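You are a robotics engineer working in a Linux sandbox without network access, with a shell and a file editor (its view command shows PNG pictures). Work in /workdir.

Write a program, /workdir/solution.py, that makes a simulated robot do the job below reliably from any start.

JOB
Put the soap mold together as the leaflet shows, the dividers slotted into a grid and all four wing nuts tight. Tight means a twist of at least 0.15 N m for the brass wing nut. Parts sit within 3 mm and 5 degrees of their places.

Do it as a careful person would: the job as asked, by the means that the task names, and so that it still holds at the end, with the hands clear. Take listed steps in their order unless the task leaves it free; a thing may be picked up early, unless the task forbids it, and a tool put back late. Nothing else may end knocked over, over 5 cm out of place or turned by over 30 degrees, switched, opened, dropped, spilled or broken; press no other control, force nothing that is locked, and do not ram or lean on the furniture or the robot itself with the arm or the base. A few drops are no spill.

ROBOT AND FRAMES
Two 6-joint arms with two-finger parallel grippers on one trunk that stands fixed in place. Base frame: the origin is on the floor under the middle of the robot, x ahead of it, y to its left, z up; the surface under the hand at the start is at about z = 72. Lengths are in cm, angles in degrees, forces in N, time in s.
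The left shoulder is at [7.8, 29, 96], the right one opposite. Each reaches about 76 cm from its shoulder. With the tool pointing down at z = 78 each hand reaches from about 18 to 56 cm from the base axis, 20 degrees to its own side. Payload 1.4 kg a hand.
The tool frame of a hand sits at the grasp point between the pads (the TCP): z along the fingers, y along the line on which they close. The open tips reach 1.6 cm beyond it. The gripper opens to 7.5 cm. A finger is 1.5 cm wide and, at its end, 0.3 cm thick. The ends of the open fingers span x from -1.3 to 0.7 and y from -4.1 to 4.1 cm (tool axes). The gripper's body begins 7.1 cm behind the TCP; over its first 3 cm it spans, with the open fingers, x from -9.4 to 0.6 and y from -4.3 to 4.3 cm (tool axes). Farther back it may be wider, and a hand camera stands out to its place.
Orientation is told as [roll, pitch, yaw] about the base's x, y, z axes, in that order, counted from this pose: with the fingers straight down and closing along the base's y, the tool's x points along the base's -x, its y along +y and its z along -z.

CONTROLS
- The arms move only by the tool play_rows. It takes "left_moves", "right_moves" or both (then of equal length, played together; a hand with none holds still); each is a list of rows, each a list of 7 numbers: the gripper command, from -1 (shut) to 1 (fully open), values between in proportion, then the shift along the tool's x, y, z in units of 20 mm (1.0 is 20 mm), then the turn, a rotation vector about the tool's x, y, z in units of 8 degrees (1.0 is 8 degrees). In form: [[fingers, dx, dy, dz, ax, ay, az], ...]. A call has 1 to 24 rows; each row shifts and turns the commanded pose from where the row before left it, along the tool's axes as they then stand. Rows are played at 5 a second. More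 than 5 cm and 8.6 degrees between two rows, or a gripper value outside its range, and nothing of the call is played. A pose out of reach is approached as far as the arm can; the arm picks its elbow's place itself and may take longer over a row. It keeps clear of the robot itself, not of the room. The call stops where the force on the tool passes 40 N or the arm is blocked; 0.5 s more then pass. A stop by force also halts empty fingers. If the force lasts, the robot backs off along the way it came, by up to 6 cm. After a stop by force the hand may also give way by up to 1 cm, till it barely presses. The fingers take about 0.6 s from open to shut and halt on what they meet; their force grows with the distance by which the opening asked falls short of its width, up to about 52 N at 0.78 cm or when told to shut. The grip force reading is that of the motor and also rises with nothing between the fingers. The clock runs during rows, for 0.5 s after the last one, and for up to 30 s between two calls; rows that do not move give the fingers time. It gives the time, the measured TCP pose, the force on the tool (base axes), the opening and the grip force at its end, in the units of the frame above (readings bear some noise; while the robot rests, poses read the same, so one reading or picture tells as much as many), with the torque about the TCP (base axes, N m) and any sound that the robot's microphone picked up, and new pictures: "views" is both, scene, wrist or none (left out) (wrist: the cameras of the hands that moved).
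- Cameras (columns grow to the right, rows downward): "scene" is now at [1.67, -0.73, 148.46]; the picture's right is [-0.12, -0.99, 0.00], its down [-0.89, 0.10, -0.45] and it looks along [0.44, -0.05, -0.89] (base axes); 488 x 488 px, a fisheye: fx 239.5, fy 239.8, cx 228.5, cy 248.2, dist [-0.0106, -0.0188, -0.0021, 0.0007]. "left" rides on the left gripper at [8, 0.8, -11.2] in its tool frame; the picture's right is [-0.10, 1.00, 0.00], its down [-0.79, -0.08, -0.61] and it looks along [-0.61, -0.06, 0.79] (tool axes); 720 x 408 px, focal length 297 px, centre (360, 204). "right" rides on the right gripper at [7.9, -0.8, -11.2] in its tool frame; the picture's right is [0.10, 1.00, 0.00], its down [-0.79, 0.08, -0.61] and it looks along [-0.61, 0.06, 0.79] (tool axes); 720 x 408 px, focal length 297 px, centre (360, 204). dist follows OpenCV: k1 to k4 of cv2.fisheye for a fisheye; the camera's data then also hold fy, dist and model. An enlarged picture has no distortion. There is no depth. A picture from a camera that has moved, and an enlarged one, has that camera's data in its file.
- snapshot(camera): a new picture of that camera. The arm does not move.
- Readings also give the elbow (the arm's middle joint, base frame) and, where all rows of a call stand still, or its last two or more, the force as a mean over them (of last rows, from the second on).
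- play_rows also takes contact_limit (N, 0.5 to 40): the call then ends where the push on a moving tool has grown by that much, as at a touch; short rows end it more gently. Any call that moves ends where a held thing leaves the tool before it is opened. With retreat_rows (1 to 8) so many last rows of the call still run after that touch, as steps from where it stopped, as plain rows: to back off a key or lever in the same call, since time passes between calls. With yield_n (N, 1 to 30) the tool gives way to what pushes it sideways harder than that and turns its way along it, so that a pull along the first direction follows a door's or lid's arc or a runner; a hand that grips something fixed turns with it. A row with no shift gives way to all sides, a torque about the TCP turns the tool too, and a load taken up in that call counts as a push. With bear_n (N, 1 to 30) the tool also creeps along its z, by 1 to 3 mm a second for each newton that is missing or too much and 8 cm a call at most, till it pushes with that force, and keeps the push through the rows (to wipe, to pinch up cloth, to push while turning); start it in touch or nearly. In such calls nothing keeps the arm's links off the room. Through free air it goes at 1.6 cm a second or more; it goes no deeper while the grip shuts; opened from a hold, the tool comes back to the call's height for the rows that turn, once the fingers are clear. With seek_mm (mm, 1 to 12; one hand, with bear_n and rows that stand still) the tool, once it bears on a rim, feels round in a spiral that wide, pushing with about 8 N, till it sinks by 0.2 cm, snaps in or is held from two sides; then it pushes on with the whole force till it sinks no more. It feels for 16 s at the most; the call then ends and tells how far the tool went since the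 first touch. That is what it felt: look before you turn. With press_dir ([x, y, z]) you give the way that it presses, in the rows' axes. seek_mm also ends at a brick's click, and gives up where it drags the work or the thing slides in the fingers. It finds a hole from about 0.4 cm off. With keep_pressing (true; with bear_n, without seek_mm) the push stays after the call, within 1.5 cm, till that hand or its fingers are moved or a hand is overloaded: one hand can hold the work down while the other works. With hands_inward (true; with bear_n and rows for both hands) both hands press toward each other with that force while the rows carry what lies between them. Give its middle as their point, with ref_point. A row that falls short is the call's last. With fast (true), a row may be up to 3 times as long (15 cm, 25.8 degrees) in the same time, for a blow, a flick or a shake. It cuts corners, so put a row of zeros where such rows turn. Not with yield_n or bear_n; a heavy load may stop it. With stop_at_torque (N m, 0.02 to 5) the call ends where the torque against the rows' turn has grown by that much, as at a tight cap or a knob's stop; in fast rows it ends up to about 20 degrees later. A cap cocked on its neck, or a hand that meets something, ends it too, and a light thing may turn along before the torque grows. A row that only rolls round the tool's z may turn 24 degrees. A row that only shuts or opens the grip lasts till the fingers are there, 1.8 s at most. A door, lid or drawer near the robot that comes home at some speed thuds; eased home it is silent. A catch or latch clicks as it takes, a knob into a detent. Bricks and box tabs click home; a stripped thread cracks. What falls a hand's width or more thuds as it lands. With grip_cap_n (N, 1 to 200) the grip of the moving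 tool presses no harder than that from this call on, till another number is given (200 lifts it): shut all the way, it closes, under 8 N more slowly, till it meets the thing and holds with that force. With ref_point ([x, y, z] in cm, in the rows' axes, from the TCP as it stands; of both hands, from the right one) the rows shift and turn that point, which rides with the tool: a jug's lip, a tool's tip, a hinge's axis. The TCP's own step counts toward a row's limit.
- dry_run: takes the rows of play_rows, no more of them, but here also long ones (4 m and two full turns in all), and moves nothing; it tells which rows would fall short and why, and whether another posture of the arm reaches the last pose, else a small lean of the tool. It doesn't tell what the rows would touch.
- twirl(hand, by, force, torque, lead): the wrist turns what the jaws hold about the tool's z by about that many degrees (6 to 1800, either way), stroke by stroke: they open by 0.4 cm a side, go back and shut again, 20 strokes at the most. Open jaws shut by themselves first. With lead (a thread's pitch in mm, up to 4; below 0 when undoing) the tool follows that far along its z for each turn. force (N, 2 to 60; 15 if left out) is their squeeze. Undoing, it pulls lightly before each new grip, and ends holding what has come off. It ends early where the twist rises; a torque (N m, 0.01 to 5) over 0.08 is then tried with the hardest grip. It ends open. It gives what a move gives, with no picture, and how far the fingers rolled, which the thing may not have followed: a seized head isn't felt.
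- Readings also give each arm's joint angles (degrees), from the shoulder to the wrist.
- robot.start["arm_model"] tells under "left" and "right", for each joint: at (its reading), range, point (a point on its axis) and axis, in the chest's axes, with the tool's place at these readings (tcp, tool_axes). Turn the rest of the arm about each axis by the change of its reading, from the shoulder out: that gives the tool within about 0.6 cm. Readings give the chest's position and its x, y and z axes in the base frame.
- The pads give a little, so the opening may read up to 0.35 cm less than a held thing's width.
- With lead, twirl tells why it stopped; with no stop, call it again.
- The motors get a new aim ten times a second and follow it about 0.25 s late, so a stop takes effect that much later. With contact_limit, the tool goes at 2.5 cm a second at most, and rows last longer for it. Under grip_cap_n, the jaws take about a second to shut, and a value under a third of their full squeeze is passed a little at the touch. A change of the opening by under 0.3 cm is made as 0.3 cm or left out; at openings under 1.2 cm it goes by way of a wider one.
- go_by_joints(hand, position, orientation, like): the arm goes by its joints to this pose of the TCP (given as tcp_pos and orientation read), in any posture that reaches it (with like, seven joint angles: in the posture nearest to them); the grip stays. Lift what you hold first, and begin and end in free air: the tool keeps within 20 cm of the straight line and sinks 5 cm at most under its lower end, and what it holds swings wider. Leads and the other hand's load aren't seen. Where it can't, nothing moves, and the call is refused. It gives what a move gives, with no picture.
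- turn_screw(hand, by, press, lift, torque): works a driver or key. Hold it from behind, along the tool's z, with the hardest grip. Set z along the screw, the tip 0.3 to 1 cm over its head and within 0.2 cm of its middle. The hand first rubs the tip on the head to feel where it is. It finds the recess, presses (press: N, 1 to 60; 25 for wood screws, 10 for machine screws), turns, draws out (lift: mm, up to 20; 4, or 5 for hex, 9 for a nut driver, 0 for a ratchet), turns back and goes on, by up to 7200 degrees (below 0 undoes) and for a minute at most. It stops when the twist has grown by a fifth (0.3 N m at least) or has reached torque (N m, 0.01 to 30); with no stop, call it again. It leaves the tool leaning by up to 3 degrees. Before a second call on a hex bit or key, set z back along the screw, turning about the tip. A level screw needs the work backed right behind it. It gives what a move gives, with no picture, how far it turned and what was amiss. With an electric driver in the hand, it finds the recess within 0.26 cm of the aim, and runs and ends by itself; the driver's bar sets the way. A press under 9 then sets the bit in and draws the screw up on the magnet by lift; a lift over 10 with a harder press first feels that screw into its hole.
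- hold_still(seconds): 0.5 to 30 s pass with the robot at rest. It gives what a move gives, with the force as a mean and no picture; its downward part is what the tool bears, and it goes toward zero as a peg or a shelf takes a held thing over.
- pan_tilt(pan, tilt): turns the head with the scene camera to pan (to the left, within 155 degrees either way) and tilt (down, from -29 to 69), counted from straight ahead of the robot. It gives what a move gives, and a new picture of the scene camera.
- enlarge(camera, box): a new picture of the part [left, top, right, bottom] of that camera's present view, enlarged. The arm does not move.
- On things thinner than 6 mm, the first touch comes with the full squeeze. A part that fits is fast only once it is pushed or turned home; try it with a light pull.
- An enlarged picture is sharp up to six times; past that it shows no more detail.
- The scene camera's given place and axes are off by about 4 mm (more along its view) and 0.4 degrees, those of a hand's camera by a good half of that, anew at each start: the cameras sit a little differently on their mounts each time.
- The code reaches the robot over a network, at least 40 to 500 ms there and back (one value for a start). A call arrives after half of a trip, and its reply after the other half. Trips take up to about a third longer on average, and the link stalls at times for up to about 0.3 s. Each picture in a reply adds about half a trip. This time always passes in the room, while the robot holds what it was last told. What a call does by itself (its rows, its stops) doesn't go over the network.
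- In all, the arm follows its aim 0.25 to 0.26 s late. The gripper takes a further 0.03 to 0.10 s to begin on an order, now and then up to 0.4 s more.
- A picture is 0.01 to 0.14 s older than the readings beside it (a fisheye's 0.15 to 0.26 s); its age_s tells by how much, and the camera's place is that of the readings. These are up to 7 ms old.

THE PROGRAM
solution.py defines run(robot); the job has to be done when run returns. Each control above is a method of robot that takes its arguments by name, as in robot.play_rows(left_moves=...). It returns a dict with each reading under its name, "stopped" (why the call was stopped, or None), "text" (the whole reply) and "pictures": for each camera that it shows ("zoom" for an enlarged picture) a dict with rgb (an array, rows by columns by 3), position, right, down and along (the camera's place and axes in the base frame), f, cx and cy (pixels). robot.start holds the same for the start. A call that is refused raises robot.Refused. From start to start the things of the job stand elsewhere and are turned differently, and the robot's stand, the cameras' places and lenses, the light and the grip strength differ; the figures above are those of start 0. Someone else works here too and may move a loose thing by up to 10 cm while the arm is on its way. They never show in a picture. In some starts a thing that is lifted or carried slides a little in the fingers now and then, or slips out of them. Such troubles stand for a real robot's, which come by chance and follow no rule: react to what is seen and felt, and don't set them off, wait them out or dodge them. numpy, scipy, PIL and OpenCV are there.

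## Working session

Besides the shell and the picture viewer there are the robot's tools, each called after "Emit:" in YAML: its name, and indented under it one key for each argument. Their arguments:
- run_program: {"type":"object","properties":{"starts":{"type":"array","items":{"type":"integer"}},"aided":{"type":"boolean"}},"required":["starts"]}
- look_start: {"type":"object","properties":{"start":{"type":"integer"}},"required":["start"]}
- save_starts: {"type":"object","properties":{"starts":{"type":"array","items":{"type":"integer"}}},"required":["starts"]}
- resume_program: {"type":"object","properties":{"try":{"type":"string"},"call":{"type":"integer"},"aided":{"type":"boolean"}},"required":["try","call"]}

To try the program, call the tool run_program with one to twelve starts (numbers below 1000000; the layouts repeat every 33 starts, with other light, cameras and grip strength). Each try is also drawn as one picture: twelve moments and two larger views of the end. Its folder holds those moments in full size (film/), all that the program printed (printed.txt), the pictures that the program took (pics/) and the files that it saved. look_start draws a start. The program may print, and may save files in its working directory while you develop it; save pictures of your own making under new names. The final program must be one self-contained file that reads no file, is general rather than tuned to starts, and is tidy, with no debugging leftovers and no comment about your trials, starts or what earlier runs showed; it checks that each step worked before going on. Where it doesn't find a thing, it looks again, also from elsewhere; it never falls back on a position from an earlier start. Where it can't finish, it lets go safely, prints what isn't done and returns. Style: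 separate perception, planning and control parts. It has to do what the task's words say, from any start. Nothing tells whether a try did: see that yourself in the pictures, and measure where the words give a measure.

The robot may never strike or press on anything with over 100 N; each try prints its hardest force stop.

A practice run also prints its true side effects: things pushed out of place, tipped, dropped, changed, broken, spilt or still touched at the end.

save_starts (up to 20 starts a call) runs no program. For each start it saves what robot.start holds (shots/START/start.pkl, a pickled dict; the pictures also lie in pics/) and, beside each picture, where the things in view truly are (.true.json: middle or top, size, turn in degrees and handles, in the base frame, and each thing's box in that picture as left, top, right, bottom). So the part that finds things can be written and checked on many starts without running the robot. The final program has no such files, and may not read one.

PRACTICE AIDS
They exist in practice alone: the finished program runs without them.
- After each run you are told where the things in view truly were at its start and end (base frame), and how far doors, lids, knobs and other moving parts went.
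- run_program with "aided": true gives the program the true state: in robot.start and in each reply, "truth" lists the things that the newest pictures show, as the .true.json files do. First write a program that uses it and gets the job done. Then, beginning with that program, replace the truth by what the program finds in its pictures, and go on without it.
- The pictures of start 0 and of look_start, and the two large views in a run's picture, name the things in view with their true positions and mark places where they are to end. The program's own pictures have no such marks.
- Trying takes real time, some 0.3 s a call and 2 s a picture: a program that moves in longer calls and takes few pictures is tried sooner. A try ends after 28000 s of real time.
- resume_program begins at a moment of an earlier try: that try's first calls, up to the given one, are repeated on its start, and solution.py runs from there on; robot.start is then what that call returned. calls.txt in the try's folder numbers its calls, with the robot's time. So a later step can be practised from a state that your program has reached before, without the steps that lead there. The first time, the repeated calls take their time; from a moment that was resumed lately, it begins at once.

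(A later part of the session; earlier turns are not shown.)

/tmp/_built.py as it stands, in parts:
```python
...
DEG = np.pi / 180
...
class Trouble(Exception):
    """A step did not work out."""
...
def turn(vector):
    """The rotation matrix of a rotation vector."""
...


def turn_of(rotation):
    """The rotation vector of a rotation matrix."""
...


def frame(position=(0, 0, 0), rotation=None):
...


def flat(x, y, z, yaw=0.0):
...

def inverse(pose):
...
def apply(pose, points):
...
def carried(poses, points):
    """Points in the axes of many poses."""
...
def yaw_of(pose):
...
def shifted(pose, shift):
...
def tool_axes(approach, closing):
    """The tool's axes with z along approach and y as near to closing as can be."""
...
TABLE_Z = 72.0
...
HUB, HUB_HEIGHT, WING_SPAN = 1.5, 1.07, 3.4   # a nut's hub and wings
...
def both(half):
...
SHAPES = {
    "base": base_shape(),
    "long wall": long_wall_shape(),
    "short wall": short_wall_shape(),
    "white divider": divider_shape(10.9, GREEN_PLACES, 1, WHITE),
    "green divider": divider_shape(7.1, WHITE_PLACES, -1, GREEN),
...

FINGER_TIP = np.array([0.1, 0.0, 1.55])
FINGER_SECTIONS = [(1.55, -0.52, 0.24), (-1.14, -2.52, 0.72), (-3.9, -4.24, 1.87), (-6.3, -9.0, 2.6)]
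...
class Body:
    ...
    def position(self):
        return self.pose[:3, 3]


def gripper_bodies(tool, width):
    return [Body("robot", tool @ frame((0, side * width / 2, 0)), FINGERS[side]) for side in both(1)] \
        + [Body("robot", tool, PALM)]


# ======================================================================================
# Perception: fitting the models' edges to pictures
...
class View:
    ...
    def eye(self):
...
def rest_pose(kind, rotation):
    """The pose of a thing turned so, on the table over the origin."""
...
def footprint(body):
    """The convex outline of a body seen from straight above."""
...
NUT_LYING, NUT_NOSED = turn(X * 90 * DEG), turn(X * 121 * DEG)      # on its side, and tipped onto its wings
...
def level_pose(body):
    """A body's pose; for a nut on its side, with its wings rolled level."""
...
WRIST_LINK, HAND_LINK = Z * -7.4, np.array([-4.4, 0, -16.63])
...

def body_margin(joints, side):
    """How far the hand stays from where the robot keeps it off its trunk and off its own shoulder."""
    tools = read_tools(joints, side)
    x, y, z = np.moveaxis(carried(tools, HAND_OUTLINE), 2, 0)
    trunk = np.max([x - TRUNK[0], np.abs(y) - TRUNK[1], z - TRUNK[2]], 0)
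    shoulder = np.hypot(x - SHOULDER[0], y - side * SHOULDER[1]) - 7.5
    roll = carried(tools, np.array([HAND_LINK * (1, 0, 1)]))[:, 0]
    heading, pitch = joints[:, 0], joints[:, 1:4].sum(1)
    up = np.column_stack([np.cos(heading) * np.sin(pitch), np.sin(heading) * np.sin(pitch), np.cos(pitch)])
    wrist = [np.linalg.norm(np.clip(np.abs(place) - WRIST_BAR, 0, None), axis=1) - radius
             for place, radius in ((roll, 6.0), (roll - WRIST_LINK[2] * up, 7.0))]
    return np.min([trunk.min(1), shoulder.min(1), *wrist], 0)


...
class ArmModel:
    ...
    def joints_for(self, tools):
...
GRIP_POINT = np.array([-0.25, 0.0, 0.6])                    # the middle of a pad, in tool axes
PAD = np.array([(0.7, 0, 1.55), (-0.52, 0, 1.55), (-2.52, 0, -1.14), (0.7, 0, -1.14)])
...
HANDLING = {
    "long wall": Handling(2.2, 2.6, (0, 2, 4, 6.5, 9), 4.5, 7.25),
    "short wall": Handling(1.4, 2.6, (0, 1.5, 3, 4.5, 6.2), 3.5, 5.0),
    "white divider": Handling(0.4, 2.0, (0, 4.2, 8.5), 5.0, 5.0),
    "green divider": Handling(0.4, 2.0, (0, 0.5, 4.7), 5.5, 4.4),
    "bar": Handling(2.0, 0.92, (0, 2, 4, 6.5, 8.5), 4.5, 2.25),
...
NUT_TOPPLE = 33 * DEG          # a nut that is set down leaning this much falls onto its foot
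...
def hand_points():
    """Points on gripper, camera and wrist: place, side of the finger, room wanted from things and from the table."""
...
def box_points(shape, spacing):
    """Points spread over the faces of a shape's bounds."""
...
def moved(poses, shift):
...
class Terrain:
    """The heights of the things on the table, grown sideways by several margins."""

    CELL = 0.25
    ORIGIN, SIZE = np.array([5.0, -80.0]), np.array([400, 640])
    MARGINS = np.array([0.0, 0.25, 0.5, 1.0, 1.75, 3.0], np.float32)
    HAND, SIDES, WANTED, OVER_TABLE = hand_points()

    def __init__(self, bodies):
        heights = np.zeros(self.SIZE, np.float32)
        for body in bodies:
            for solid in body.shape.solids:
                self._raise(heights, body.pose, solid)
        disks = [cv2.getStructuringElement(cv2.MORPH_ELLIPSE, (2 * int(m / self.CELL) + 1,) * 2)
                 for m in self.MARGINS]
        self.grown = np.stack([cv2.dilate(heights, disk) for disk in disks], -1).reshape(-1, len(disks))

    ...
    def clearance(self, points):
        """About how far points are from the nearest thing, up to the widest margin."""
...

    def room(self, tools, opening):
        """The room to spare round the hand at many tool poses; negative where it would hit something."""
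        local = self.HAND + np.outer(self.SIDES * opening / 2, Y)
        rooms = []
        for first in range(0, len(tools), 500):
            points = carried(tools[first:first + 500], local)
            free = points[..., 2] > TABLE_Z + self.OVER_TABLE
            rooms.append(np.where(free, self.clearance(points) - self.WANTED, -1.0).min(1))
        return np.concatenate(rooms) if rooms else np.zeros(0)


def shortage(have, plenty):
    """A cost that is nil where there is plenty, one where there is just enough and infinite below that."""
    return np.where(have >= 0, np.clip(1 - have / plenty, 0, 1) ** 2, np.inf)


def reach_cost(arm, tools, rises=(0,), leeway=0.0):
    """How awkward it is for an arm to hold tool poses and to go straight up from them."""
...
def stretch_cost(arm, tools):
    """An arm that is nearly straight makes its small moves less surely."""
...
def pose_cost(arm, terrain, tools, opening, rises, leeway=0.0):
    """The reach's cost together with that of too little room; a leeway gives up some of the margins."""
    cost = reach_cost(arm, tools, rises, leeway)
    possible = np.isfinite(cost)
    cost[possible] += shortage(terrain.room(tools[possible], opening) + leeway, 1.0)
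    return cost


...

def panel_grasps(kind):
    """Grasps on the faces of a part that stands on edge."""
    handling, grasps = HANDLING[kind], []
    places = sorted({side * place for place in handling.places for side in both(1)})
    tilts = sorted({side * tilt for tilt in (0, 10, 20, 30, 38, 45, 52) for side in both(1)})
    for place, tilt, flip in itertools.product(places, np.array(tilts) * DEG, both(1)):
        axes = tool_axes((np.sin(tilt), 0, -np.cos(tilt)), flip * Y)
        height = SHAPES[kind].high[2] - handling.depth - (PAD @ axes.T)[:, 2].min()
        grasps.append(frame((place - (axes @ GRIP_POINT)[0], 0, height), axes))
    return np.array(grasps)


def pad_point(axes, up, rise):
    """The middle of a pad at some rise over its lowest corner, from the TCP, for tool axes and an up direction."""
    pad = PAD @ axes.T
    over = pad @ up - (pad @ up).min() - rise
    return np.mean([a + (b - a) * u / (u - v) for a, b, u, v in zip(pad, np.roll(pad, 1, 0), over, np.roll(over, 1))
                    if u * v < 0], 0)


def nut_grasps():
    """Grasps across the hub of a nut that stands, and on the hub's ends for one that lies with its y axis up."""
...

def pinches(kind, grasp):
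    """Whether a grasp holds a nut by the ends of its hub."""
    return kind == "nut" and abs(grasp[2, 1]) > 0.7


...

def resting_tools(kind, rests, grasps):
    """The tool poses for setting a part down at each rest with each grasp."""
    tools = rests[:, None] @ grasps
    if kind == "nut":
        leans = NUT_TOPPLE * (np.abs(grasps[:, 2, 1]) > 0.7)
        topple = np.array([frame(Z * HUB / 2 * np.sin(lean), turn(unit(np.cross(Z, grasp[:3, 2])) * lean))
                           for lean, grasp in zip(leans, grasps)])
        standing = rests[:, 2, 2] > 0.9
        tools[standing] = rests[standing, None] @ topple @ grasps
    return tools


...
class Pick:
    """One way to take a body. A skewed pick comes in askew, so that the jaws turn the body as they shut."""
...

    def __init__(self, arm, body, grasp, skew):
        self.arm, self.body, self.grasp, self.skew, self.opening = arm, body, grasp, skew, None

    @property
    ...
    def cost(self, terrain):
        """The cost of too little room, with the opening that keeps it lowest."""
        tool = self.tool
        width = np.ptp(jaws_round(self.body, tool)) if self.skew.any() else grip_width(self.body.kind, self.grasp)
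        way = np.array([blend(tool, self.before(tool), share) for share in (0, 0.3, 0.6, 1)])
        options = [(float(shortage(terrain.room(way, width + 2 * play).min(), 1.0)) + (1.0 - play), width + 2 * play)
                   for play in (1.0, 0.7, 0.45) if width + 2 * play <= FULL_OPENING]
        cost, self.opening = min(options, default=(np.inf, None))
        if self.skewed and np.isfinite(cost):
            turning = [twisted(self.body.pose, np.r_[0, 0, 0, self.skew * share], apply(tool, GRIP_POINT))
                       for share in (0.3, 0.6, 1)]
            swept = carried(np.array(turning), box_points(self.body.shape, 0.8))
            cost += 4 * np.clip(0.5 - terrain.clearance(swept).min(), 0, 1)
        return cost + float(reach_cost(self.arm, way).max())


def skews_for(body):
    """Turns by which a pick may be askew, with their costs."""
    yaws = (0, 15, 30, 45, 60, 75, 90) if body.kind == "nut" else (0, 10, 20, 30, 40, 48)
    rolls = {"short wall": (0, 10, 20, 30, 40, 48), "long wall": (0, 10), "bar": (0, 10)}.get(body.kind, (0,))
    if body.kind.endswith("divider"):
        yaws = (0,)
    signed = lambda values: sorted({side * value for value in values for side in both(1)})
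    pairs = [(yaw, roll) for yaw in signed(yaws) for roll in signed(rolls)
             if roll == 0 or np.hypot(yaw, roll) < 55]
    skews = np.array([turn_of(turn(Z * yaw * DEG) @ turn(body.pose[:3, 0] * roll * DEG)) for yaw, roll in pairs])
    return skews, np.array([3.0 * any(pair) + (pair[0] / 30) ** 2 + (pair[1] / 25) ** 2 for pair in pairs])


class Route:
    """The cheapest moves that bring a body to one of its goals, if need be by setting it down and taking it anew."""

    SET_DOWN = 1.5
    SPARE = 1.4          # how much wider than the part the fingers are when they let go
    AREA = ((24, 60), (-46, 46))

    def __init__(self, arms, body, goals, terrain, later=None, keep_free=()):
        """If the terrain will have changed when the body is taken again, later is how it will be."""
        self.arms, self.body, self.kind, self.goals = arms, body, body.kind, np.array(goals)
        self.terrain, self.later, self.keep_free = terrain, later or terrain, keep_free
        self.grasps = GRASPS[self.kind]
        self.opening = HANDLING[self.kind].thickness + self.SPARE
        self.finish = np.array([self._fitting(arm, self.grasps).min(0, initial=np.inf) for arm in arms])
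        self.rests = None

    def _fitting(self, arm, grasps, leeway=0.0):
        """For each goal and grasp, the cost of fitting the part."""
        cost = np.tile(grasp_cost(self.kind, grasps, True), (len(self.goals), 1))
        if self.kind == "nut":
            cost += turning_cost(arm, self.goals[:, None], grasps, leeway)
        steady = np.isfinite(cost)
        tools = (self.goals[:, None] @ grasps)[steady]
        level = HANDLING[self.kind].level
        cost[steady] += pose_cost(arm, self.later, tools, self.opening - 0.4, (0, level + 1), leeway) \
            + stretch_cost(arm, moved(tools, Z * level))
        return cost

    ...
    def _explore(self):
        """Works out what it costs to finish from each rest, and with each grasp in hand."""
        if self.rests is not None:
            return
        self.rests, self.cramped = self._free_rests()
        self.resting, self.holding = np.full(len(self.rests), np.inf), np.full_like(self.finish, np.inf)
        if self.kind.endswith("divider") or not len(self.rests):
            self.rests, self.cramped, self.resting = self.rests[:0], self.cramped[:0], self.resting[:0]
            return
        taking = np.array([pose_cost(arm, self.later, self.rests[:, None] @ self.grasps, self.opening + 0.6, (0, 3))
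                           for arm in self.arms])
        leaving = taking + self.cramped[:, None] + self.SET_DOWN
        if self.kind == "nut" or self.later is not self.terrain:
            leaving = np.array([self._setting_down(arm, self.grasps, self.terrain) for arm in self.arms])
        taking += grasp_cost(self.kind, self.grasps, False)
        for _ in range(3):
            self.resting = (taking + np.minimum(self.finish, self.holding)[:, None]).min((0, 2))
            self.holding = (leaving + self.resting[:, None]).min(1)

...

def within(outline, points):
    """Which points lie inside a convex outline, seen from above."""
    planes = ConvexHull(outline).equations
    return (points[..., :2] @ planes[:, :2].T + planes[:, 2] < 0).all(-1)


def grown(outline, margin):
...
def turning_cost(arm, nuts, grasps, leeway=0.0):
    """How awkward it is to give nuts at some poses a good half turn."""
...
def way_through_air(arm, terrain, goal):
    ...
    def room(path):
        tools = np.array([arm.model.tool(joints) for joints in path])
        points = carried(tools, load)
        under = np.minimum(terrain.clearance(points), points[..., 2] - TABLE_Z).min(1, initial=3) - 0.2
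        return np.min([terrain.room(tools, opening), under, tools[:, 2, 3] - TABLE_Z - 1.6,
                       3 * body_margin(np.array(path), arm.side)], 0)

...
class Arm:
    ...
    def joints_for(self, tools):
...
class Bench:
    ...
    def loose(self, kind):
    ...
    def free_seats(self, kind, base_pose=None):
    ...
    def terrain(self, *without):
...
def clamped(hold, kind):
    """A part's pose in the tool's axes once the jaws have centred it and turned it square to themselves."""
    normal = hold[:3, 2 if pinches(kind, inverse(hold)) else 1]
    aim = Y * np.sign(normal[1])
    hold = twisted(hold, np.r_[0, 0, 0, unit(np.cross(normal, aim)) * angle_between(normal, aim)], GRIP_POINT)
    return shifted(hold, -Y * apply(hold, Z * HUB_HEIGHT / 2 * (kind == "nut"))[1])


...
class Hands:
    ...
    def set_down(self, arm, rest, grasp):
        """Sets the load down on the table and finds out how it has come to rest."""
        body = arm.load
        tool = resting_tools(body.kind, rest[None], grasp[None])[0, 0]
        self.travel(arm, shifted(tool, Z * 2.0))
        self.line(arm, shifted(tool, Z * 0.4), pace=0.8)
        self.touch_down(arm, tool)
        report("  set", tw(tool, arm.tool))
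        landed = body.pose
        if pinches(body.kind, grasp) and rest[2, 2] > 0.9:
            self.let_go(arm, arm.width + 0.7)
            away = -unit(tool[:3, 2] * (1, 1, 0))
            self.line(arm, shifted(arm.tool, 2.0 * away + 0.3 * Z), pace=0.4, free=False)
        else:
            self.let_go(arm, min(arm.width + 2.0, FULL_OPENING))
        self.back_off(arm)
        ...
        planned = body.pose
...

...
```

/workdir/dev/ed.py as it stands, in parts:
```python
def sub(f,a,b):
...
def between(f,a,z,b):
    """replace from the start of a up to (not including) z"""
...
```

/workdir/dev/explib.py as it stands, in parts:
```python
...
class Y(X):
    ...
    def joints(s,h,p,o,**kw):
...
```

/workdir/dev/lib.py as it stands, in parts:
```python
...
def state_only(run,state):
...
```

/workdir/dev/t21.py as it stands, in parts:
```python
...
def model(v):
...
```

View /tmp/m.png

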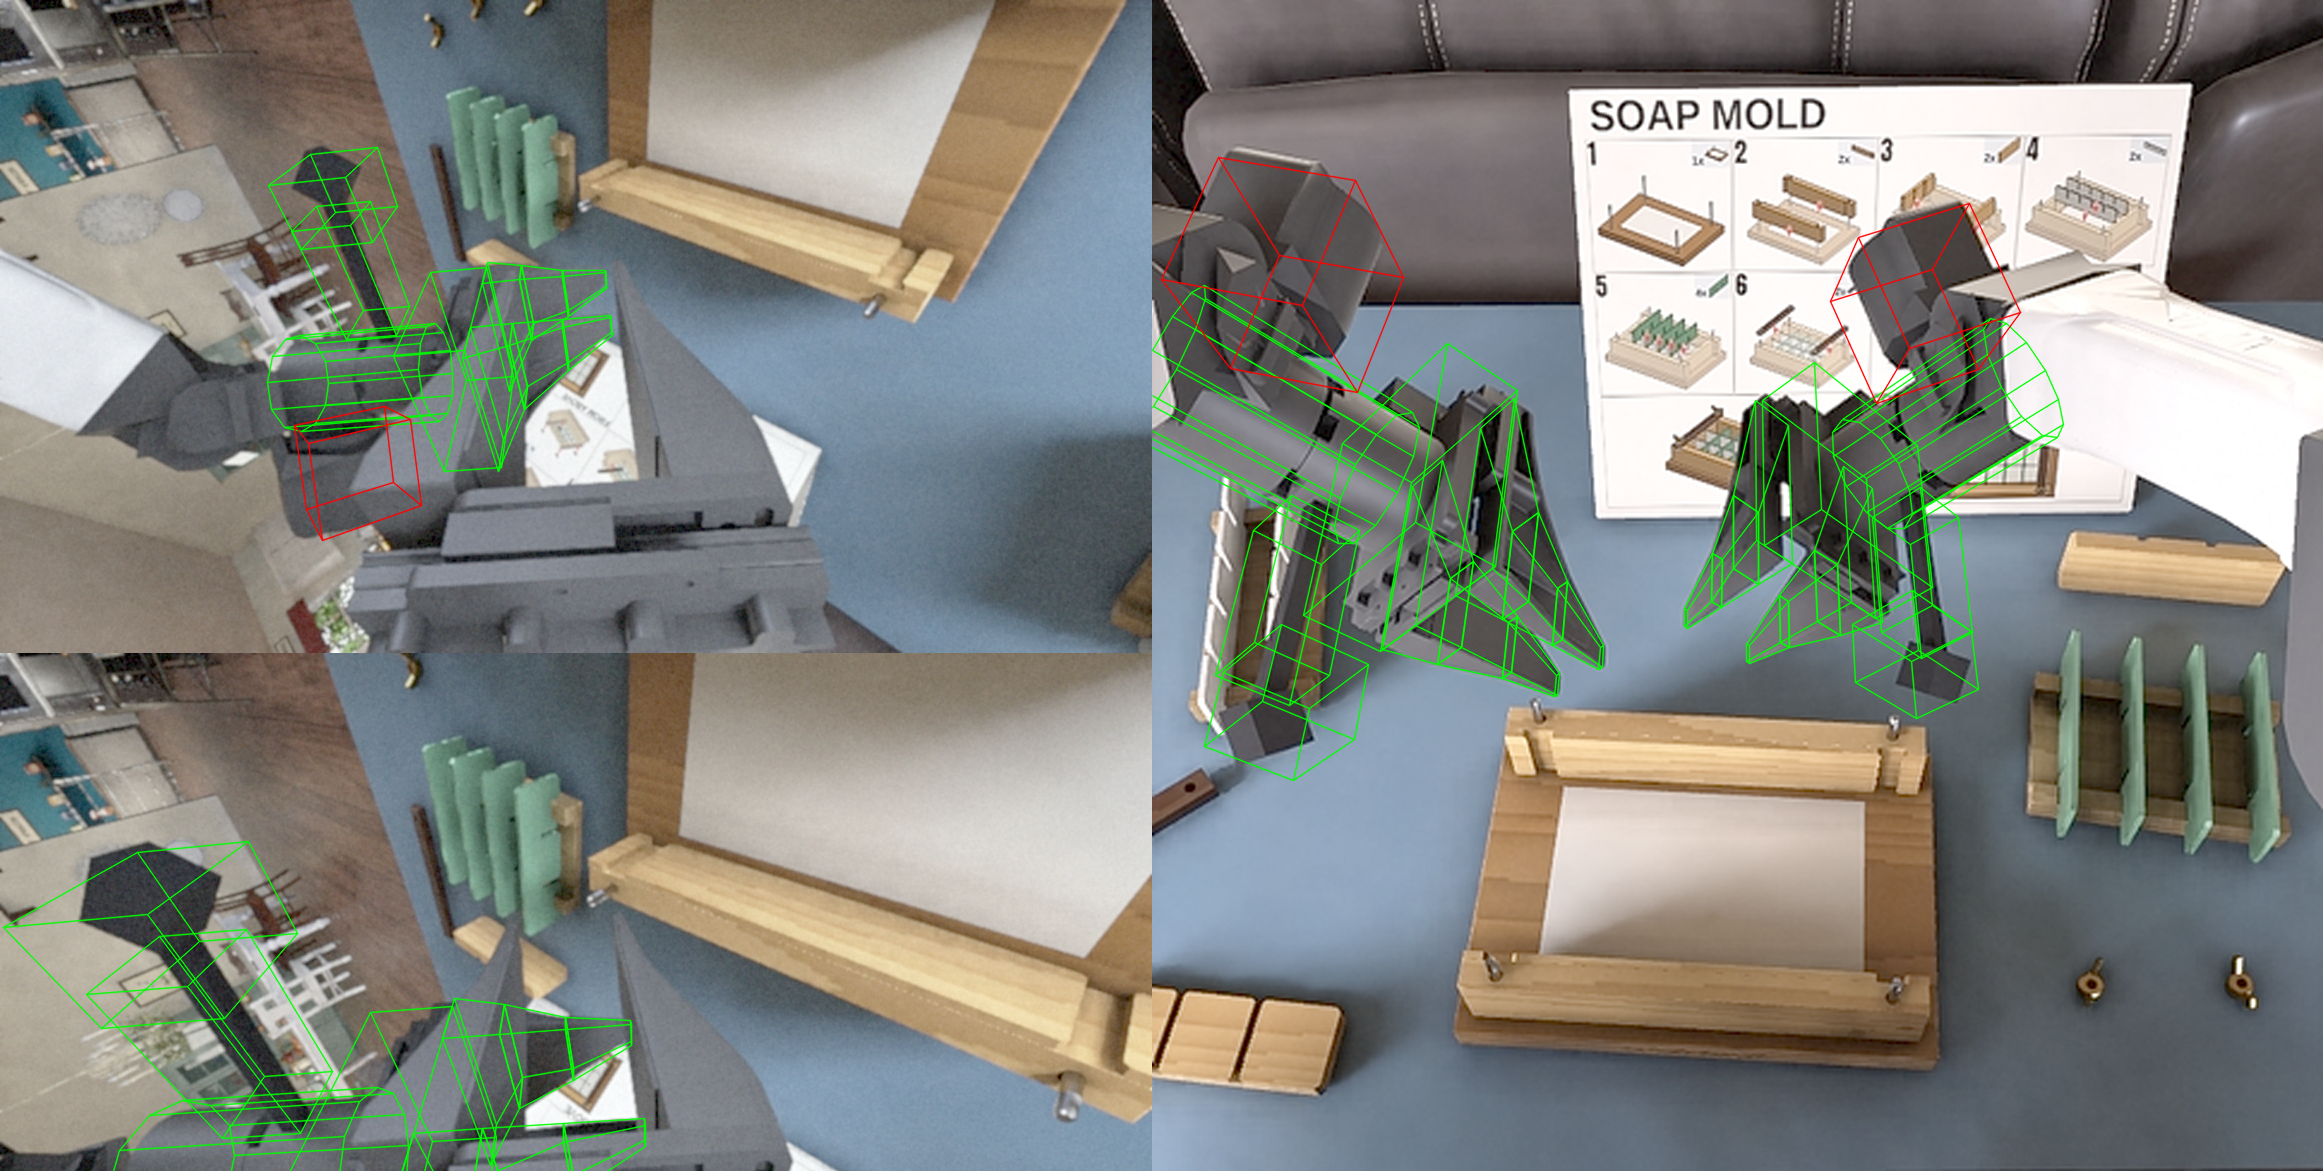

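```bash
cd /workdir/dev; cat > p.py <<'EOF'
from ed import *
# ---- models
sub('b','''FINGER_TIP = np.array''','''REVERSIBLE = ("long wall", "short wall", "bar")        # the same either way up
HALF_ROLL, END_OVER_END = frame(rotation=turn(X * np.pi)), frame(rotation=turn(Y * np.pi))

FINGER_TIP = np.array''')
sub('b','''}


REVERSIBLE''','''}
REVERSIBLE''')
sub('b','''        return self.pose[:3, 3]


def gripper''','''        return self.pose[:3, 3]

    @property
    def fallen(self):
        """Whether it is a wall, a divider or a bar that does not stand upright."""
        return self.kind != "nut" and self.pose[2, 2] < 0.998


def gripper''')
# ---- arm
sub('d','''def body_margin(joints, side):''','''def wrist_axes(joints):
    """For many sets of joint angles, the wrist link's axes: along its roll motor, across, and up."""
    return Rotation.from_euler("yz", np.column_stack([joints[:, 1:4].sum(1), joints[:, 0]])).as_matrix()


def body_margin(joints, side):''')
sub('d','''    heading, pitch = joints[:, 0], joints[:, 1:4].sum(1)
    up = np.column_stack([np.cos(heading) * np.sin(pitch), np.sin(heading) * np.sin(pitch), np.cos(pitch)])
''','''    up = wrist_axes(joints)[:, :, 2]
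''')
# ---- planning
sub('e','''    HAND, SIDES, WANTED, OVER_TABLE = hand_points()
''','''    HAND, SIDES, WANTED, OVER_TABLE = hand_points()
    WRIST_MOTOR = np.array(list(itertools.product((5.0, 9.0), (-3.0, 0, 3.0), (-3.0, 3.0))))
''')
between('e','''    def room(self, tools, opening):''','''def shortage''','''    def room(self, arm, tools, opening):
        """The room to spare round hand and wrist at many tool poses; negative where they would hit something."""
        local = self.HAND + np.outer(self.SIDES * opening / 2, Y)
        rooms = []
        for first in range(0, len(tools), 500):
            some = tools[first:first + 500]
            points = carried(some, local)
            free = points[..., 2] > TABLE_Z + self.OVER_TABLE
            motor = self.WRIST_MOTOR @ wrist_axes(np.nan_to_num(arm.model.joints_for(some))).transpose(0, 2, 1) \\
                + carried(some, HAND_LINK[None])
            wrist = np.minimum(self.clearance(motor), motor[..., 2] - TABLE_Z).min(1) - 1.7
            rooms.append(np.minimum(np.where(free, self.clearance(points) - self.WANTED, -1.0).min(1), wrist))
        return np.concatenate(rooms) if rooms else np.zeros(0)


''')
sub('e','terrain.room(tools[possible], opening)','terrain.room(arm, tools[possible], opening)')
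sub('e','terrain.room(way, width + 2 * play)','terrain.room(self.arm, way, width + 2 * play)')
sub('e','terrain.room(tools, opening), under','terrain.room(arm, tools, opening), under')
between('e','def panel_grasps(kind):','def pad_point','''def signed(values):
    return sorted({side * value for value in values for side in both(1)})


def panel_grasps(kind, reach, tilts):
    """Grasps from above along the length of a part, with the fingertips reaching down to a height."""
    grasps = []
    for place, tilt, flip in itertools.product(signed(HANDLING[kind].places), np.array(signed(tilts)) * DEG, both(1)):
        axes = tool_axes((np.sin(tilt), 0, -np.cos(tilt)), flip * Y)
        grasps.append(frame((place - (axes @ GRIP_POINT)[0], 0, reach - (PAD @ axes.T)[:, 2].min()), axes))
    return np.array(grasps)


def top_grasps(kind):
    return panel_grasps(kind, SHAPES[kind].high[2] - HANDLING[kind].depth, (0, 10, 20, 30, 38, 45, 52))


def all_round_grasps(kind):
    """Grasps from the top of a part, the same from its bottom, and pinches across its height from either face."""
    thickness = HANDLING[kind].thickness
    pinching = panel_grasps(kind, min(thickness - 0.4, 0.4) - thickness / 2, (0, 15, 28, 38, 46))
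    return np.concatenate([top_grasps(kind), END_OVER_END @ top_grasps(kind)]
                          + [frame(rotation=turn(X * side * np.pi / 2)) @ pinching for side in both(1)])


''')
between('e','def pinches(kind, grasp):','def resting_tools','''def pinches(grasps):
    """Whether grasps close on a part's top and bottom."""
    return np.abs(grasps[..., 2, 1]) > 0.7


def from_top(grasps):
    return grasps[..., 2, 2] < -0.5


def grip_width(kind, grasps):
    height = HUB_HEIGHT if kind == "nut" else 2 * SHAPES[kind].high[2]
    return np.where(pinches(grasps), height, HANDLING[kind].thickness)


GRASPS = {kind: nut_grasps() if kind == "nut" else top_grasps(kind) for kind in HANDLING}
HUB_GRASP = GRASPS["nut"][3]          # it leans so that the wrist stays over the nut as the hand turns


def grasp_cost(kind, grasps, fitting):
    """How unsteady grasps are, for carrying a part or for fitting it."""
    tilt, slant = np.arccos(np.clip(-grasps[..., 2, 2], -1, 1)), np.arcsin(np.abs(grasps[..., 0, 2]))
    if kind == "nut":
        return np.where((tilt < 23 * DEG) | (not fitting), 0.6 * (slant / (45 * DEG)) ** 2, np.inf)
    lever = np.abs(carried(grasps, GRIP_POINT[None])[..., 0, 0]) / HANDLING[kind].lever
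    if fitting:
        return np.where((lever < 1.1) & (tilt < 40 * DEG), 0.6 * lever ** 2 + 0.6 * (tilt / (35 * DEG)) ** 2, np.inf)
    shallow = pinches(grasps) * (kind.endswith("divider"))
    return 0.15 * lever ** 2 + (0.3 + 1.5 * shallow) * (slant / (45 * DEG)) ** 2


''')
sub('e','leans = NUT_TOPPLE * (np.abs(grasps[:, 2, 1]) > 0.7)','leans = NUT_TOPPLE * pinches(grasps)')
sub('e','''    def __init__(self, arm, body, grasp, skew):
        self.arm, self.body, self.grasp, self.skew, self.opening = arm, body, grasp, skew, None
''','''    def __init__(self, arm, body, grasp, skew=np.zeros(3), opening=None):
        self.arm, self.body, self.grasp, self.skew, self.opening = arm, body, grasp, skew, opening
''')
sub('e','else grip_width(self.body.kind, self.grasp)','else float(grip_width(self.body.kind, self.grasp))')
between('e','def skews_for(body):','def within(','''def skews_for(body):
    """Turns by which a pick may be askew, the parts of them that roll the body, and their costs."""
    if body.kind == "nut":
        yaws, rolls = range(0, 91, 15), (0, 15, 30) if body.pose[2, 2] < -0.3 else (0,)
    elif body.fallen:
        yaws, rolls = (0, 10, 20), (0, 15, 30)
    elif body.kind.endswith("divider"):
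        yaws, rolls = (0,), (0,)
    else:
        yaws, rolls = (0, 10, 20, 30, 40, 48), (0, 10, 20, 30, 40, 48) if body.kind == "short wall" else (0, 10)
    pairs = np.array([(yaw, roll) for yaw in signed(yaws) for roll in signed(rolls)
                      if body.kind == "nut" or np.hypot(yaw, roll) < 55])
    skews = np.array([turn_of(turn(Z * yaw) @ turn(body.pose[:3, 0] * roll)) for yaw, roll in pairs * DEG])
    return skews, pairs[:, 1], 3.0 * pairs.any(1) + ((pairs / (30, 25)) ** 2).sum(1)


class Meetings:
    """Poses in the air at which one hand can pass a part to the other, coming from either side at right angles."""

    POSES = np.array([flat(x, y, 94, yaw) @ frame(rotation=turn(X * roll)) for x, y in ((37, 0), (43, 5), (43, -5))
                      for yaw in np.add.outer((0, 180), (0, 22, -22, 45, -45)).ravel() * DEG
                      for roll in np.arange(45, 360, 90) * DEG])
    PLANES = np.array([turn(X * roll) @ (np.cos(slope), np.sin(slope), 0) for slope in np.arange(4, 180, 6) * DEG
                       for roll in np.add.outer((0, 90, 180, 270), (30, 45, 60)).ravel() * DEG])
    PLAY, BACK, COST = 2.4, 6.0, 3.0

    def __init__(self, arms, kind, grasps):
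        self.arms, self.kind, self.grasps = arms, kind, grasps
        self.reach = [self._reach(arm, grasps) for arm in arms]
        self.low, self.high = self._extents(grasps)

    def _reach(self, arm, grasps):
        """For each pose and grasp, how awkward it is to hold it and to draw back from it."""
        tools = self.POSES[:, None] @ grasps
        cost = np.full(tools.shape[:2], np.inf)
        inward = (tools[..., 1, 2] * arm.side < -0.3) & (tools[..., 2, 2] < -0.3)
        cost[inward] = np.maximum(*(reach_cost(arm, tools[inward] @ frame(-Z * back)) for back in (0, self.BACK)))
        return cost

    def _extents(self, grasps):
        """From where to where an open hand reaches, across the planes that may part it from the other."""
        extents = []
        for grasp, width in zip(grasps, grip_width(self.kind, grasps)):
            points = Terrain.HAND + np.outer(Terrain.SIDES * (width + self.PLAY) / 2, Y)
            depths = apply(grasp, points) @ self.PLANES.T
            extents.append((depths.min(0), depths.max(0)))
        return np.moveaxis(np.array(extents, np.float32), 1, 0)

    def best(self, giver, onward, grasps=None):
        """For each of a giver's grasps: the cost of passing the part on and going on from there, pose and new grasp."""
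        number = self.arms.index(giver)
        giving, high = (self.reach[number], self.high) if grasps is None \\
            else (self._reach(giver, grasps), self._extents(grasps)[1])
        taking = self.reach[1 - number] + onward[1 - number] + grasp_cost(self.kind, self.grasps, False)
        least, choice = np.full(len(high), np.inf), np.zeros((len(high), 2), int)
        for pose, (gives, takes) in enumerate(zip(giving, taking)):
            old, new = np.nonzero(np.isfinite(gives))[0], np.nonzero(np.isfinite(takes))[0]
            if len(old) and len(new):
                gaps = (self.low[new] - high[old, None]).max(2)
                costs = gives[old, None] + takes[new] + shortage(gaps - 0.3, 1.5) + self.COST
                better = costs.min(1) < least[old]
                least[old[better]] = costs.min(1)[better]
                choice[old[better]] = np.column_stack([np.full(len(old), pose), new[costs.argmin(1)]])[better]
        return least, self.POSES[choice[:, 0]], self.grasps[choice[:, 1]]


# Where a held part is to go: into its seat, onto the table, or to the other hand, which takes it with a grasp.
Move = collections.namedtuple("Move", "cost purpose pose grasp")


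class Route:
    """The cheapest moves that bring a body to one of its goals.

    If need be it is set down and taken anew; a part that has fallen over is passed from hand to hand.
    """

    SET_DOWN = 1.5
    SPARE = 1.4          # how much wider than the part the fingers are when they let go
    AREA = ((24, 60), (-46, 46))

    def __init__(self, arms, body, goals, terrain, later=None, keep_free=()):
        """If the terrain will have changed when the body is taken again, later is how it will be."""
        self.arms, self.body, self.kind, self.goals = arms, body, body.kind, np.array(goals)
        self.terrain, self.later, self.keep_free = terrain, later or terrain, keep_free
        held = [inverse(arm.hold) for arm in arms if arm.load is body]
        self.upset = self.kind != "nut" and (not from_top(held[0]) if held else body.fallen)
        self.grasps = all_round_grasps(self.kind) if self.upset else GRASPS[self.kind]
        self.opening = HANDLING[self.kind].thickness + self.SPARE
        self.finish = self._all_round([self._fitting(arm, GRASPS[self.kind]).min(0, initial=np.inf) for arm in arms])
        self.rests = self.meetings = None

    def _all_round(self, costs):
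        """Costs for each arm and each of the route's grasps, from those for the grasps that hold the part upright."""
        costs = np.tile(costs, 1 + (self.upset and self.kind in REVERSIBLE))
        return np.pad(costs, ((0, 0), (0, len(self.grasps) - costs.shape[1])), constant_values=np.inf)

    def _fitting(self, arm, grasps, leeway=0.0):
        """For each goal and grasp, the cost of fitting the part."""
        cost = np.tile(grasp_cost(self.kind, grasps, True), (len(self.goals), 1))
        if self.kind == "nut":
            cost += turning_cost(arm, self.goals[:, None], grasps, leeway)
        steady = np.isfinite(cost)
        tools = (self.goals[:, None] @ grasps)[steady]
        level = HANDLING[self.kind].level
        cost[steady] += pose_cost(arm, self.later, tools, self.opening - 0.4, (0, level + 1), leeway) \\
            + stretch_cost(arm, moved(tools, Z * level))
        return cost

    def _free_rests(self):
        """Poses on the table at which the body has room all round; a divider does not stand by itself."""
        ways = [np.eye(3), NUT_LYING] if self.kind == "nut" else [np.eye(3)]
        homes = np.array([rest_pose(self.kind, turn(Z * yaw * DEG) @ way) for way in ways for yaw in range(0, 360, 20)])
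        spots = np.array([(x, y, 0) for x in np.arange(*self.AREA[0], 3.0) for y in np.arange(*self.AREA[1], 3.0)])
        rests = moved(np.broadcast_to(homes, (len(spots), *homes.shape)), spots[:, None])
        points = carried(rests, box_points(self.body.shape, 3.0))
        points[..., 2] = TABLE_Z
        room = np.min([terrain.clearance(points) for terrain in (self.terrain, self.later)], 0).min(-1)
        free = (room > 1.5) & on_table(points).all(-1) & (not self.kind.endswith("divider"))
        for outline in self.keep_free:
            free &= ~within(outline, points).any(-1)
        usable = np.nonzero(free.any(1))[0]
        chosen, apart = [], np.full(len(usable), 8.0)
        worth = np.minimum(room[usable], 3).mean(1) / 3 * free[usable].mean(1) ** 0.3
        while len(chosen) < min(len(usable), 45):
            chosen.append(usable[np.argmax(apart * worth)])
            apart = np.minimum(apart, np.linalg.norm(spots[usable] - spots[chosen[-1]], axis=1))
        rests, room = rests[chosen][free[chosen]], room[chosen][free[chosen]]
        return rests, shortage(room - 1.5, 1.5) * 0.5 + 1.5 * (rests[:, 2, 2] < 0.5)

    def _setting_down(self, arm, grasps):
        tools = resting_tools(self.kind, self.rests, grasps)
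        toppling = np.outer(self.rests[:, 2, 2] > 0.9, pinches(grasps))
        cost = np.zeros(toppling.shape)
        for some, opening in ((toppling, HUB_HEIGHT + 0.3), (~toppling, self.opening)):
            cost[some] = pose_cost(arm, self.terrain, tools[some], opening, (0, 3))
        return cost + self.cramped[:, None] + self.SET_DOWN

    def _explore(self):
        """Works out what it costs to finish from each rest, and with each grasp in hand if not at once."""
        if self.rests is not None:
            return
        self.rests, self.cramped = self._free_rests()
        grasps = GRASPS[self.kind]
        finish = self.finish[:, :len(grasps)]
        self.resting, holding = np.full(len(self.rests), np.inf), np.full_like(finish, np.inf)
        if len(self.rests):
            taking = np.array([pose_cost(arm, self.later, self.rests[:, None] @ grasps, self.opening + 0.6, (0, 3))
                               for arm in self.arms])
            leaving = taking + self.cramped[:, None] + self.SET_DOWN
            if self.kind == "nut" or self.later is not self.terrain:
                leaving = np.array([self._setting_down(arm, grasps) for arm in self.arms])
            taking += grasp_cost(self.kind, grasps, False)
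            for _ in range(3):
                self.resting = (taking + np.minimum(finish, holding)[:, None]).min((0, 2))
                holding = (leaving + self.resting[:, None]).min(1)
        self.holding = self._all_round(holding)
        if self.upset:
            self.meetings = Meetings(self.arms, self.kind, self.grasps)
            for _ in range(3):
                passing = [self.meetings.best(arm, self._onward())[0] for arm in self.arms]
                self.holding = np.minimum(self.holding, passing)

    def _onward(self):
        return self.holding if self.clearing else np.minimum(self.finish, self.holding)

    def _best_pick(self, onward, skews, rolls, skew_costs):
        """The cheapest pick, given the cost of going on with each arm and grasp."""
        tools = level_pose(self.body) @ self.grasps
        pivots = carried(tools, GRIP_POINT[None])[:, 0]
        turns = Rotation.from_rotvec(skews).as_matrix()[:, None]
        askew = np.tile(tools, (len(skews), 1, 1, 1))
        askew[..., :3, :3] = turns @ tools[:, :3, :3]
        askew[..., :3, 3] = pivots + (turns @ (tools[:, :3, 3] - pivots)[..., None])[..., 0]
        base = onward[:, None] + skew_costs[:, None] + grasp_cost(self.kind, self.grasps, False)
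        base[:, (askew[..., 2, 2] > -0.35) | np.outer(rolls != 0, pinches(self.grasps) & self.upset)] = np.inf
        for arm, grasp in self.body.setbacks:
            base[self.arms.index(arm), :, np.abs(self.grasps - grasp).max((1, 2)) < 0.1] += 0.5
        guess = base + np.array([reach_cost(arm, askew, (0, 2)) for arm in self.arms])
        best, least = None, np.inf
        for index in np.argsort(guess, axis=None)[:1500]:
            a, s, g = np.unravel_index(index, guess.shape)
            if not guess[a, s, g] < least:
                break
            pick = Pick(self.arms[a], self.body, self.grasps[g], skews[s])
            cost = base[a, s, g] + pick.cost(self.terrain)
            if cost < least:
                best, least = pick, cost
        return least, best

    def pick(self):
        """The cost of the whole route and its first pick."""
        straight = np.zeros((1, 3)), np.zeros(1), np.zeros(1)
        cost, pick = (np.inf, None) if self.clearing else self._best_pick(self.finish, *straight)
        if cost > self.SET_DOWN:
            self._explore()
            cost, pick = self._best_pick(self._onward(), *straight)
        if cost > 3 * self.SET_DOWN + 2:
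            onward = self._onward() if self.upset else self.holding + self.SET_DOWN * (self.kind == "nut")
            cost, pick = min((cost, pick), self._best_pick(onward, *skews_for(self.body)), key=lambda pair: pair[0])
        return cost, pick

    def move(self, arm):
        """The best move for the body in an arm's hand."""
        grasp = inverse(arm.hold)
        fitting = self._fitting(arm, grasp[None], 0.35)[:, 0] + (np.inf if self.clearing else 0)
        moves = [Move(cost, "fit", goal, None) for cost, goal in zip(fitting, self.goals)]
        if fitting.min(initial=np.inf) > self.SET_DOWN:
            self._explore()
            if self.kind == "nut" or from_top(grasp):
                costs = self._setting_down(arm, grasp[None])[:, 0] + self.resting \\
                    + 0.004 * np.linalg.norm(self.rests[:, :3, 3] - self.body.position, axis=1)
                moves += [Move(cost, "rest", rest, None) for cost, rest in zip(costs, self.rests)]
            if self.meetings:
                (cost,), (pose,), (other,) = self.meetings.best(arm, self._onward(), grasp[None])
                moves.append(Move(cost, "pass", pose, other))
        move = min(moves, key=lambda move: move.cost)
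        if not np.isfinite(move.cost):
            raise Trouble(f"no place to take the {self.kind} to")
        return move


def on_table(points):
    """Which points lie well within the table's top, and not too near the robot."""
    return (points[..., 0] > 18) & (np.abs(points[..., 1] + 4) < 55)


''')
sub('e','''later=None, keep_free=()):
        """If the terrain will have changed when the body is taken again, later is how it will be."""
        self.arms, self.body, self.kind, self.goals = arms, body, body.kind, np.array(goals)
        self.terrain, self.later, self.keep_free = terrain, later or terrain, keep_free
''','''later=None, keep_free=()):
        """A body that is only to be put aside comes with later: the terrain as it will be when it is taken again."""
        self.arms, self.body, self.kind, self.goals = arms, body, body.kind, np.array(goals)
        self.terrain, self.later, self.keep_free, self.clearing = terrain, later or terrain, keep_free, bool(later)
''')
sub('e','if self.kind == "nut" or self.later is not self.terrain:','if self.kind == "nut" or self.clearing:')
sub('h','2 if pinches(kind, inverse(hold)) else 1]','2 if pinches(inverse(hold)) else 1]')
sub('h','if pinches(body.kind, grasp) and rest','if pinches(grasp) and rest')
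EOF
python3 p.py; cat > t52.py <<'EOF'
from lib import *
rig,bench=state_only('040_start36',161)
for a in rig.arms: a.trim=np.eye(4)
rng=np.random.default_rng(int(sys.argv[1]))
for kind in sys.argv[2:]:
    kind={'s':'short wall','g':'green divider','w':'white divider','b':'bar','l':'long wall'}[kind]
    b=bench.loose(kind)[0] if kind!='long wall' else bench.fitted.pop()
    b.pose=shifted(rest_pose(kind,turn(X*np.pi/2)),(30,33,0))
    t0=time.time()
    r=Route(rig.arms,b,sum(bench.free_seats(kind),[]),Terrain([bench.base]),None,[grown(footprint(bench.base),3)])
    r._explore();n=len(GRASPS[kind])
    print(kind,'%.1fs'%(time.time()-t0),len(r.grasps))
    for nm,sl in(('top',slice(0,n)),('bottom',slice(n,2*n)),('P',slice(2*n,None))):
        h=r._onward()[:,sl];print(' ',nm,np.isfinite(h).mean(1),np.percentile(np.minimum(h,99),[0,25,50,75]))
    for i in range(6):
        side=rng.choice([-1,1])
        b.pose=shifted(rest_pose(kind,turn(Z*rng.uniform(0,6.28))@turn(X*np.pi/2*rng.choice([-1,1]))),(rng.uniform(28,55),side*rng.uniform(30,42),0))
        t0=time.time();c,p=r.pick()
        if p is None: print('  none',b.position,yaw_of(b.pose)/DEG);continue
        a=p.arm;a.load,a.hold=b,inverse(p.grasp);m=r.move(a);a.load=None
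        print('  %.1f'%c,a.hand,'%.1fs'%(time.time()-t0),b.position[:2],p.grasp[:3,3],p.grasp[:3,2],p.skew/DEG,m.purpose,m.pose[:2,3],round(yaw_of(m.pose)/DEG),m.grasp[:3,3],m.grasp[:3,2])
EOF
python3 t52.py 0 s g w b l
```

```text
short wall 4.4s 792
  top [1. 1.] [0.  1.5 1.5 1.5]
  bottom [1. 1.] [0.  1.5 1.5 1.5]
  P [0.83 0.83] [3.24 4.25 5.03 5.75]
  4.2 left 0.0s [29.11 30.2 ] [6.7 1.4 0. ] [-0.47 -0.88 -0.  ] [0. 0. 0.] pass [37.  0.] 135 [-1.94  0.   -1.6 ] [0.34 0.   0.94]
  3.9 right 0.0s [ 44.38 -38.75] [-5.07  1.35  0.  ] [ 0.62 -0.79 -0.  ] [0. 0. 0.] pass [37.  0.] 45 [ 1.94  0.   -1.6 ] [-0.34  0.    0.94]
  3.9 left 0.0s [50.03 30.03] [-6.7  1.4  0. ] [ 0.47 -0.88 -0.  ] [0. 0. 0.] pass [37.  0.] -45 [1.85 0.   1.55] [-0.17  0.   -0.98]
  3.9 right 0.0s [ 47.7  -32.11] [-5.07  1.35  0.  ] [ 0.62 -0.79 -0.  ] [0. 0. 0.] pass [37.  0.] 45 [ 1.94  0.   -1.6 ] [-0.34  0.    0.94]
  3.9 right 0.0s [ 36.09 -35.07] [-6.11  1.33  0.  ] [ 0.26 -0.97 -0.  ] [0. 0. 0.] pass [37.  0.] 158 [1.94 0.   1.6 ] [-0.34  0.   -0.94]
  3.9 right 0.0s [ 46.11 -37.77] [ 6.11 -1.33  0.  ] [-0.26  0.97 -0.  ] [0. 0. 0.] pass [37.  0.] -22 [-1.94  0.    1.6 ] [ 0.34  0.   -0.94]
green divider 0.3s 440
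  top [0.91 0.92] [0.   0.45 6.72 7.39]
  bottom [0.72 0.72] [ 6.79  7.26  7.84 99.  ]
  P [0.82 0.82] [ 3.36  4.46 10.13 10.63]
  4.0 right 0.0s [ 54.92 -41.77] [5.1  1.48 0.  ] [-0.26 -0.97 -0.  ] [0. 0. 0.] pass [37.  0.] 180 [-4.45  0.    1.75] [ 0.  0. -1.]
  3.7 right 0.0s [ 46.59 -34.67] [-4.45  1.35  0.  ] [ 0. -1. -0.] [0. 0. 0.] pass [37.  0.] 180 [5.05 0.   1.85] [-0.17  0.   -0.98]
  3.7 left 0.0s [42.18 33.72] [-4.45 -1.35  0.  ] [ 0.  1. -0.] [0. 0. 0.] pass [37.  0.] 180 [5.05 0.   1.85] [-0.17  0.   -0.98]
  3.9 right 0.0s [ 53.22 -34.29] [-4.95 -1.35  0.  ] [ 0.  1. -0.] [0. 0. 0.] pass [37.  0.] 0 [4.45 0.   1.75] [ 0.  0. -1.]
  3.7 left 0.0s [44.05 34.05] [4.45 1.35 0.  ] [ 0. -1. -0.] [0. 0. 0.] pass [37.  0.] 0 [-5.05  0.    1.85] [ 0.17  0.   -0.98]
  4.0 left 0.0s [34.13 37.48] [-4.61 -1.43  0.  ] [ 0.26  0.97 -0.  ] [0. 0. 0.] pass [37.  0.] -158 [5.05 0.   1.85] [-0.17  0.   -0.98]
white divider 0.3s 440
  top [0.92 0.92] [0.   1.13 6.59 6.87]
  bottom [0.85 0.92] [6.55 6.7  7.03 7.46]
  P [0.96 0.96] [ 3.    3.66  4.59 10.17]
  3.6 right 0.0s [ 49.25 -32.87] [ 8.25 -1.35  0.  ] [ 0.  1. -0.] [0. 0. 0.] pass [37.  0.] 0 [-0.35  0.    1.85] [ 0.17  0.   -0.98]
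  3.6 left 0.0s [37.08 31.8 ] [8.25 1.35 0.  ] [ 0. -1. -0.] [0. 0. 0.] pass [37.  0.] 0 [-0.35  0.    1.85] [ 0.17  0.   -0.98]
  3.6 left 0.0s [34.23 30.62] [-8.25 -1.35  0.  ] [ 0.  1. -0.] [0. 0. 0.] pass [37.  0.] 180 [0.35 0.   1.85] [-0.17  0.   -0.98]
  3.6 left 0.0s [30.45 36.96] [-8.25 -1.35  0.  ] [ 0.  1. -0.] [0. 0. 0.] pass [37.  0.] 180 [0.35 0.   1.85] [-0.17  0.   -0.98]
  3.6 left 0.0s [33.39 41.31] [-8.25 -1.35  0.  ] [ 0.  1. -0.] [0. 0. 0.] pass [37.  0.] 180 [0.35 0.   1.85] [-0.17  0.   -0.98]
  3.6 right 0.0s [ 44.99 -41.13] [ 8.25 -1.35  0.  ] [ 0.  1. -0.] [0. 0. 0.] pass [37.  0.] 0 [-0.35  0.    1.85] [ 0.17  0.   -0.98]
bar 4.0s 792
  top [0.95 0.95] [0.   1.05 1.5  1.5 ]
  bottom [0.95 0.95] [0.   1.05 1.5  1.5 ]
  P [0.91 0.91] [3.   3.32 4.46 5.09]
  3.5 right 0.0s [ 41.5 -35.1] [-6.9  -1.08  0.  ] [ 0.26  0.97 -0.  ] [0. 0. 0.] pass [37.  0.] 0 [1.75 0.   1.24] [ 0.  0. -1.]
  3.5 left 0.0s [53.62 35.52] [-7.   1.1  0. ] [ 0.47 -0.88 -0.  ] [0. 0. 0.] pass [37.  0.] 0 [-0.14  0.    1.31] [-0.17  0.   -0.98]
  3.5 left 0.0s [42.29 39.43] [6.9  1.08 0.  ] [-0.26 -0.97 -0.  ] [0. 0. 0.] pass [37.  0.] 180 [-1.75  0.   -1.24] [-0.  0.  1.]
  3.5 right 0.0s [ 47.2  -41.18] [-7.  -1.1  0. ] [ 0.47  0.88 -0.  ] [0. 0. 0.] pass [37.  0.] 22 [-0.14  0.    1.31] [-0.17  0.   -0.98]
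  3.5 right 0.0s [ 53.04 -41.62] [-7.  -1.1  0. ] [ 0.47  0.88 -0.  ] [0. 0. 0.] pass [37.  0.] 22 [-0.14  0.    1.31] [-0.17  0.   -0.98]
  3.5 left 0.0s [54.49 41.49] [-7.  -1.1  0. ] [ 0.47  0.88 -0.  ] [0. 0. 0.] pass [37.  0.] 0 [-0.14  0.   -1.31] [-0.17  0.    0.98]
long wall 3.7s 792
  top [1. 1.] [0.  1.5 1.5 1.5]
  bottom [1. 1.] [0.  1.5 1.5 1.5]
  P [0.93 0.93] [3.   4.02 4.86 5.17]
  3.7 right 0.0s [ 52.03 -39.87] [-7. -1.  0.] [ 0.47  0.88 -0.  ] [0. 0. 0.] pass [37.  0.] 45 [2.35 0.   1.56] [-0.17  0.   -0.98]
  3.7 right 0.0s [ 49.65 -41.08] [ 7. -1.  0.] [-0.47  0.88 -0.  ] [0. 0. 0.] pass [37.  0.] -135 [-2.35  0.   -1.56] [0.17 0.   0.98]
  3.9 left 0.0s [39.95 41.17] [ 4.57 -0.95  0.  ] [-0.62  0.79 -0.  ] [0. 0. 0.] pass [43.  5.] 135 [-2.44  0.    1.61] [ 0.34  0.   -0.94]
  4.2 left 0.0s [44.59 30.34] [-7. -1.  0.] [ 0.47  0.88 -0.  ] [0. 0. 0.] pass [37.  0.] -45 [ 2.35  0.   -1.56] [-0.17  0.    0.98]
  3.7 left 0.0s [48.46 36.15] [-7.07  0.95  0.  ] [ 0.62 -0.79 -0.  ] [0. 0. 0.] pass [37.  0.] 0 [1.75 0.   1.46] [ 0.  0. -1.]
  3.7 left 0.0s [50.72 30.8 ] [-7.07  0.95  0.  ] [ 0.62 -0.79 -0.  ] [0. 0. 0.] pass [37.  0.] 0 [1.75 0.   1.46] [ 0.  0. -1.]
```

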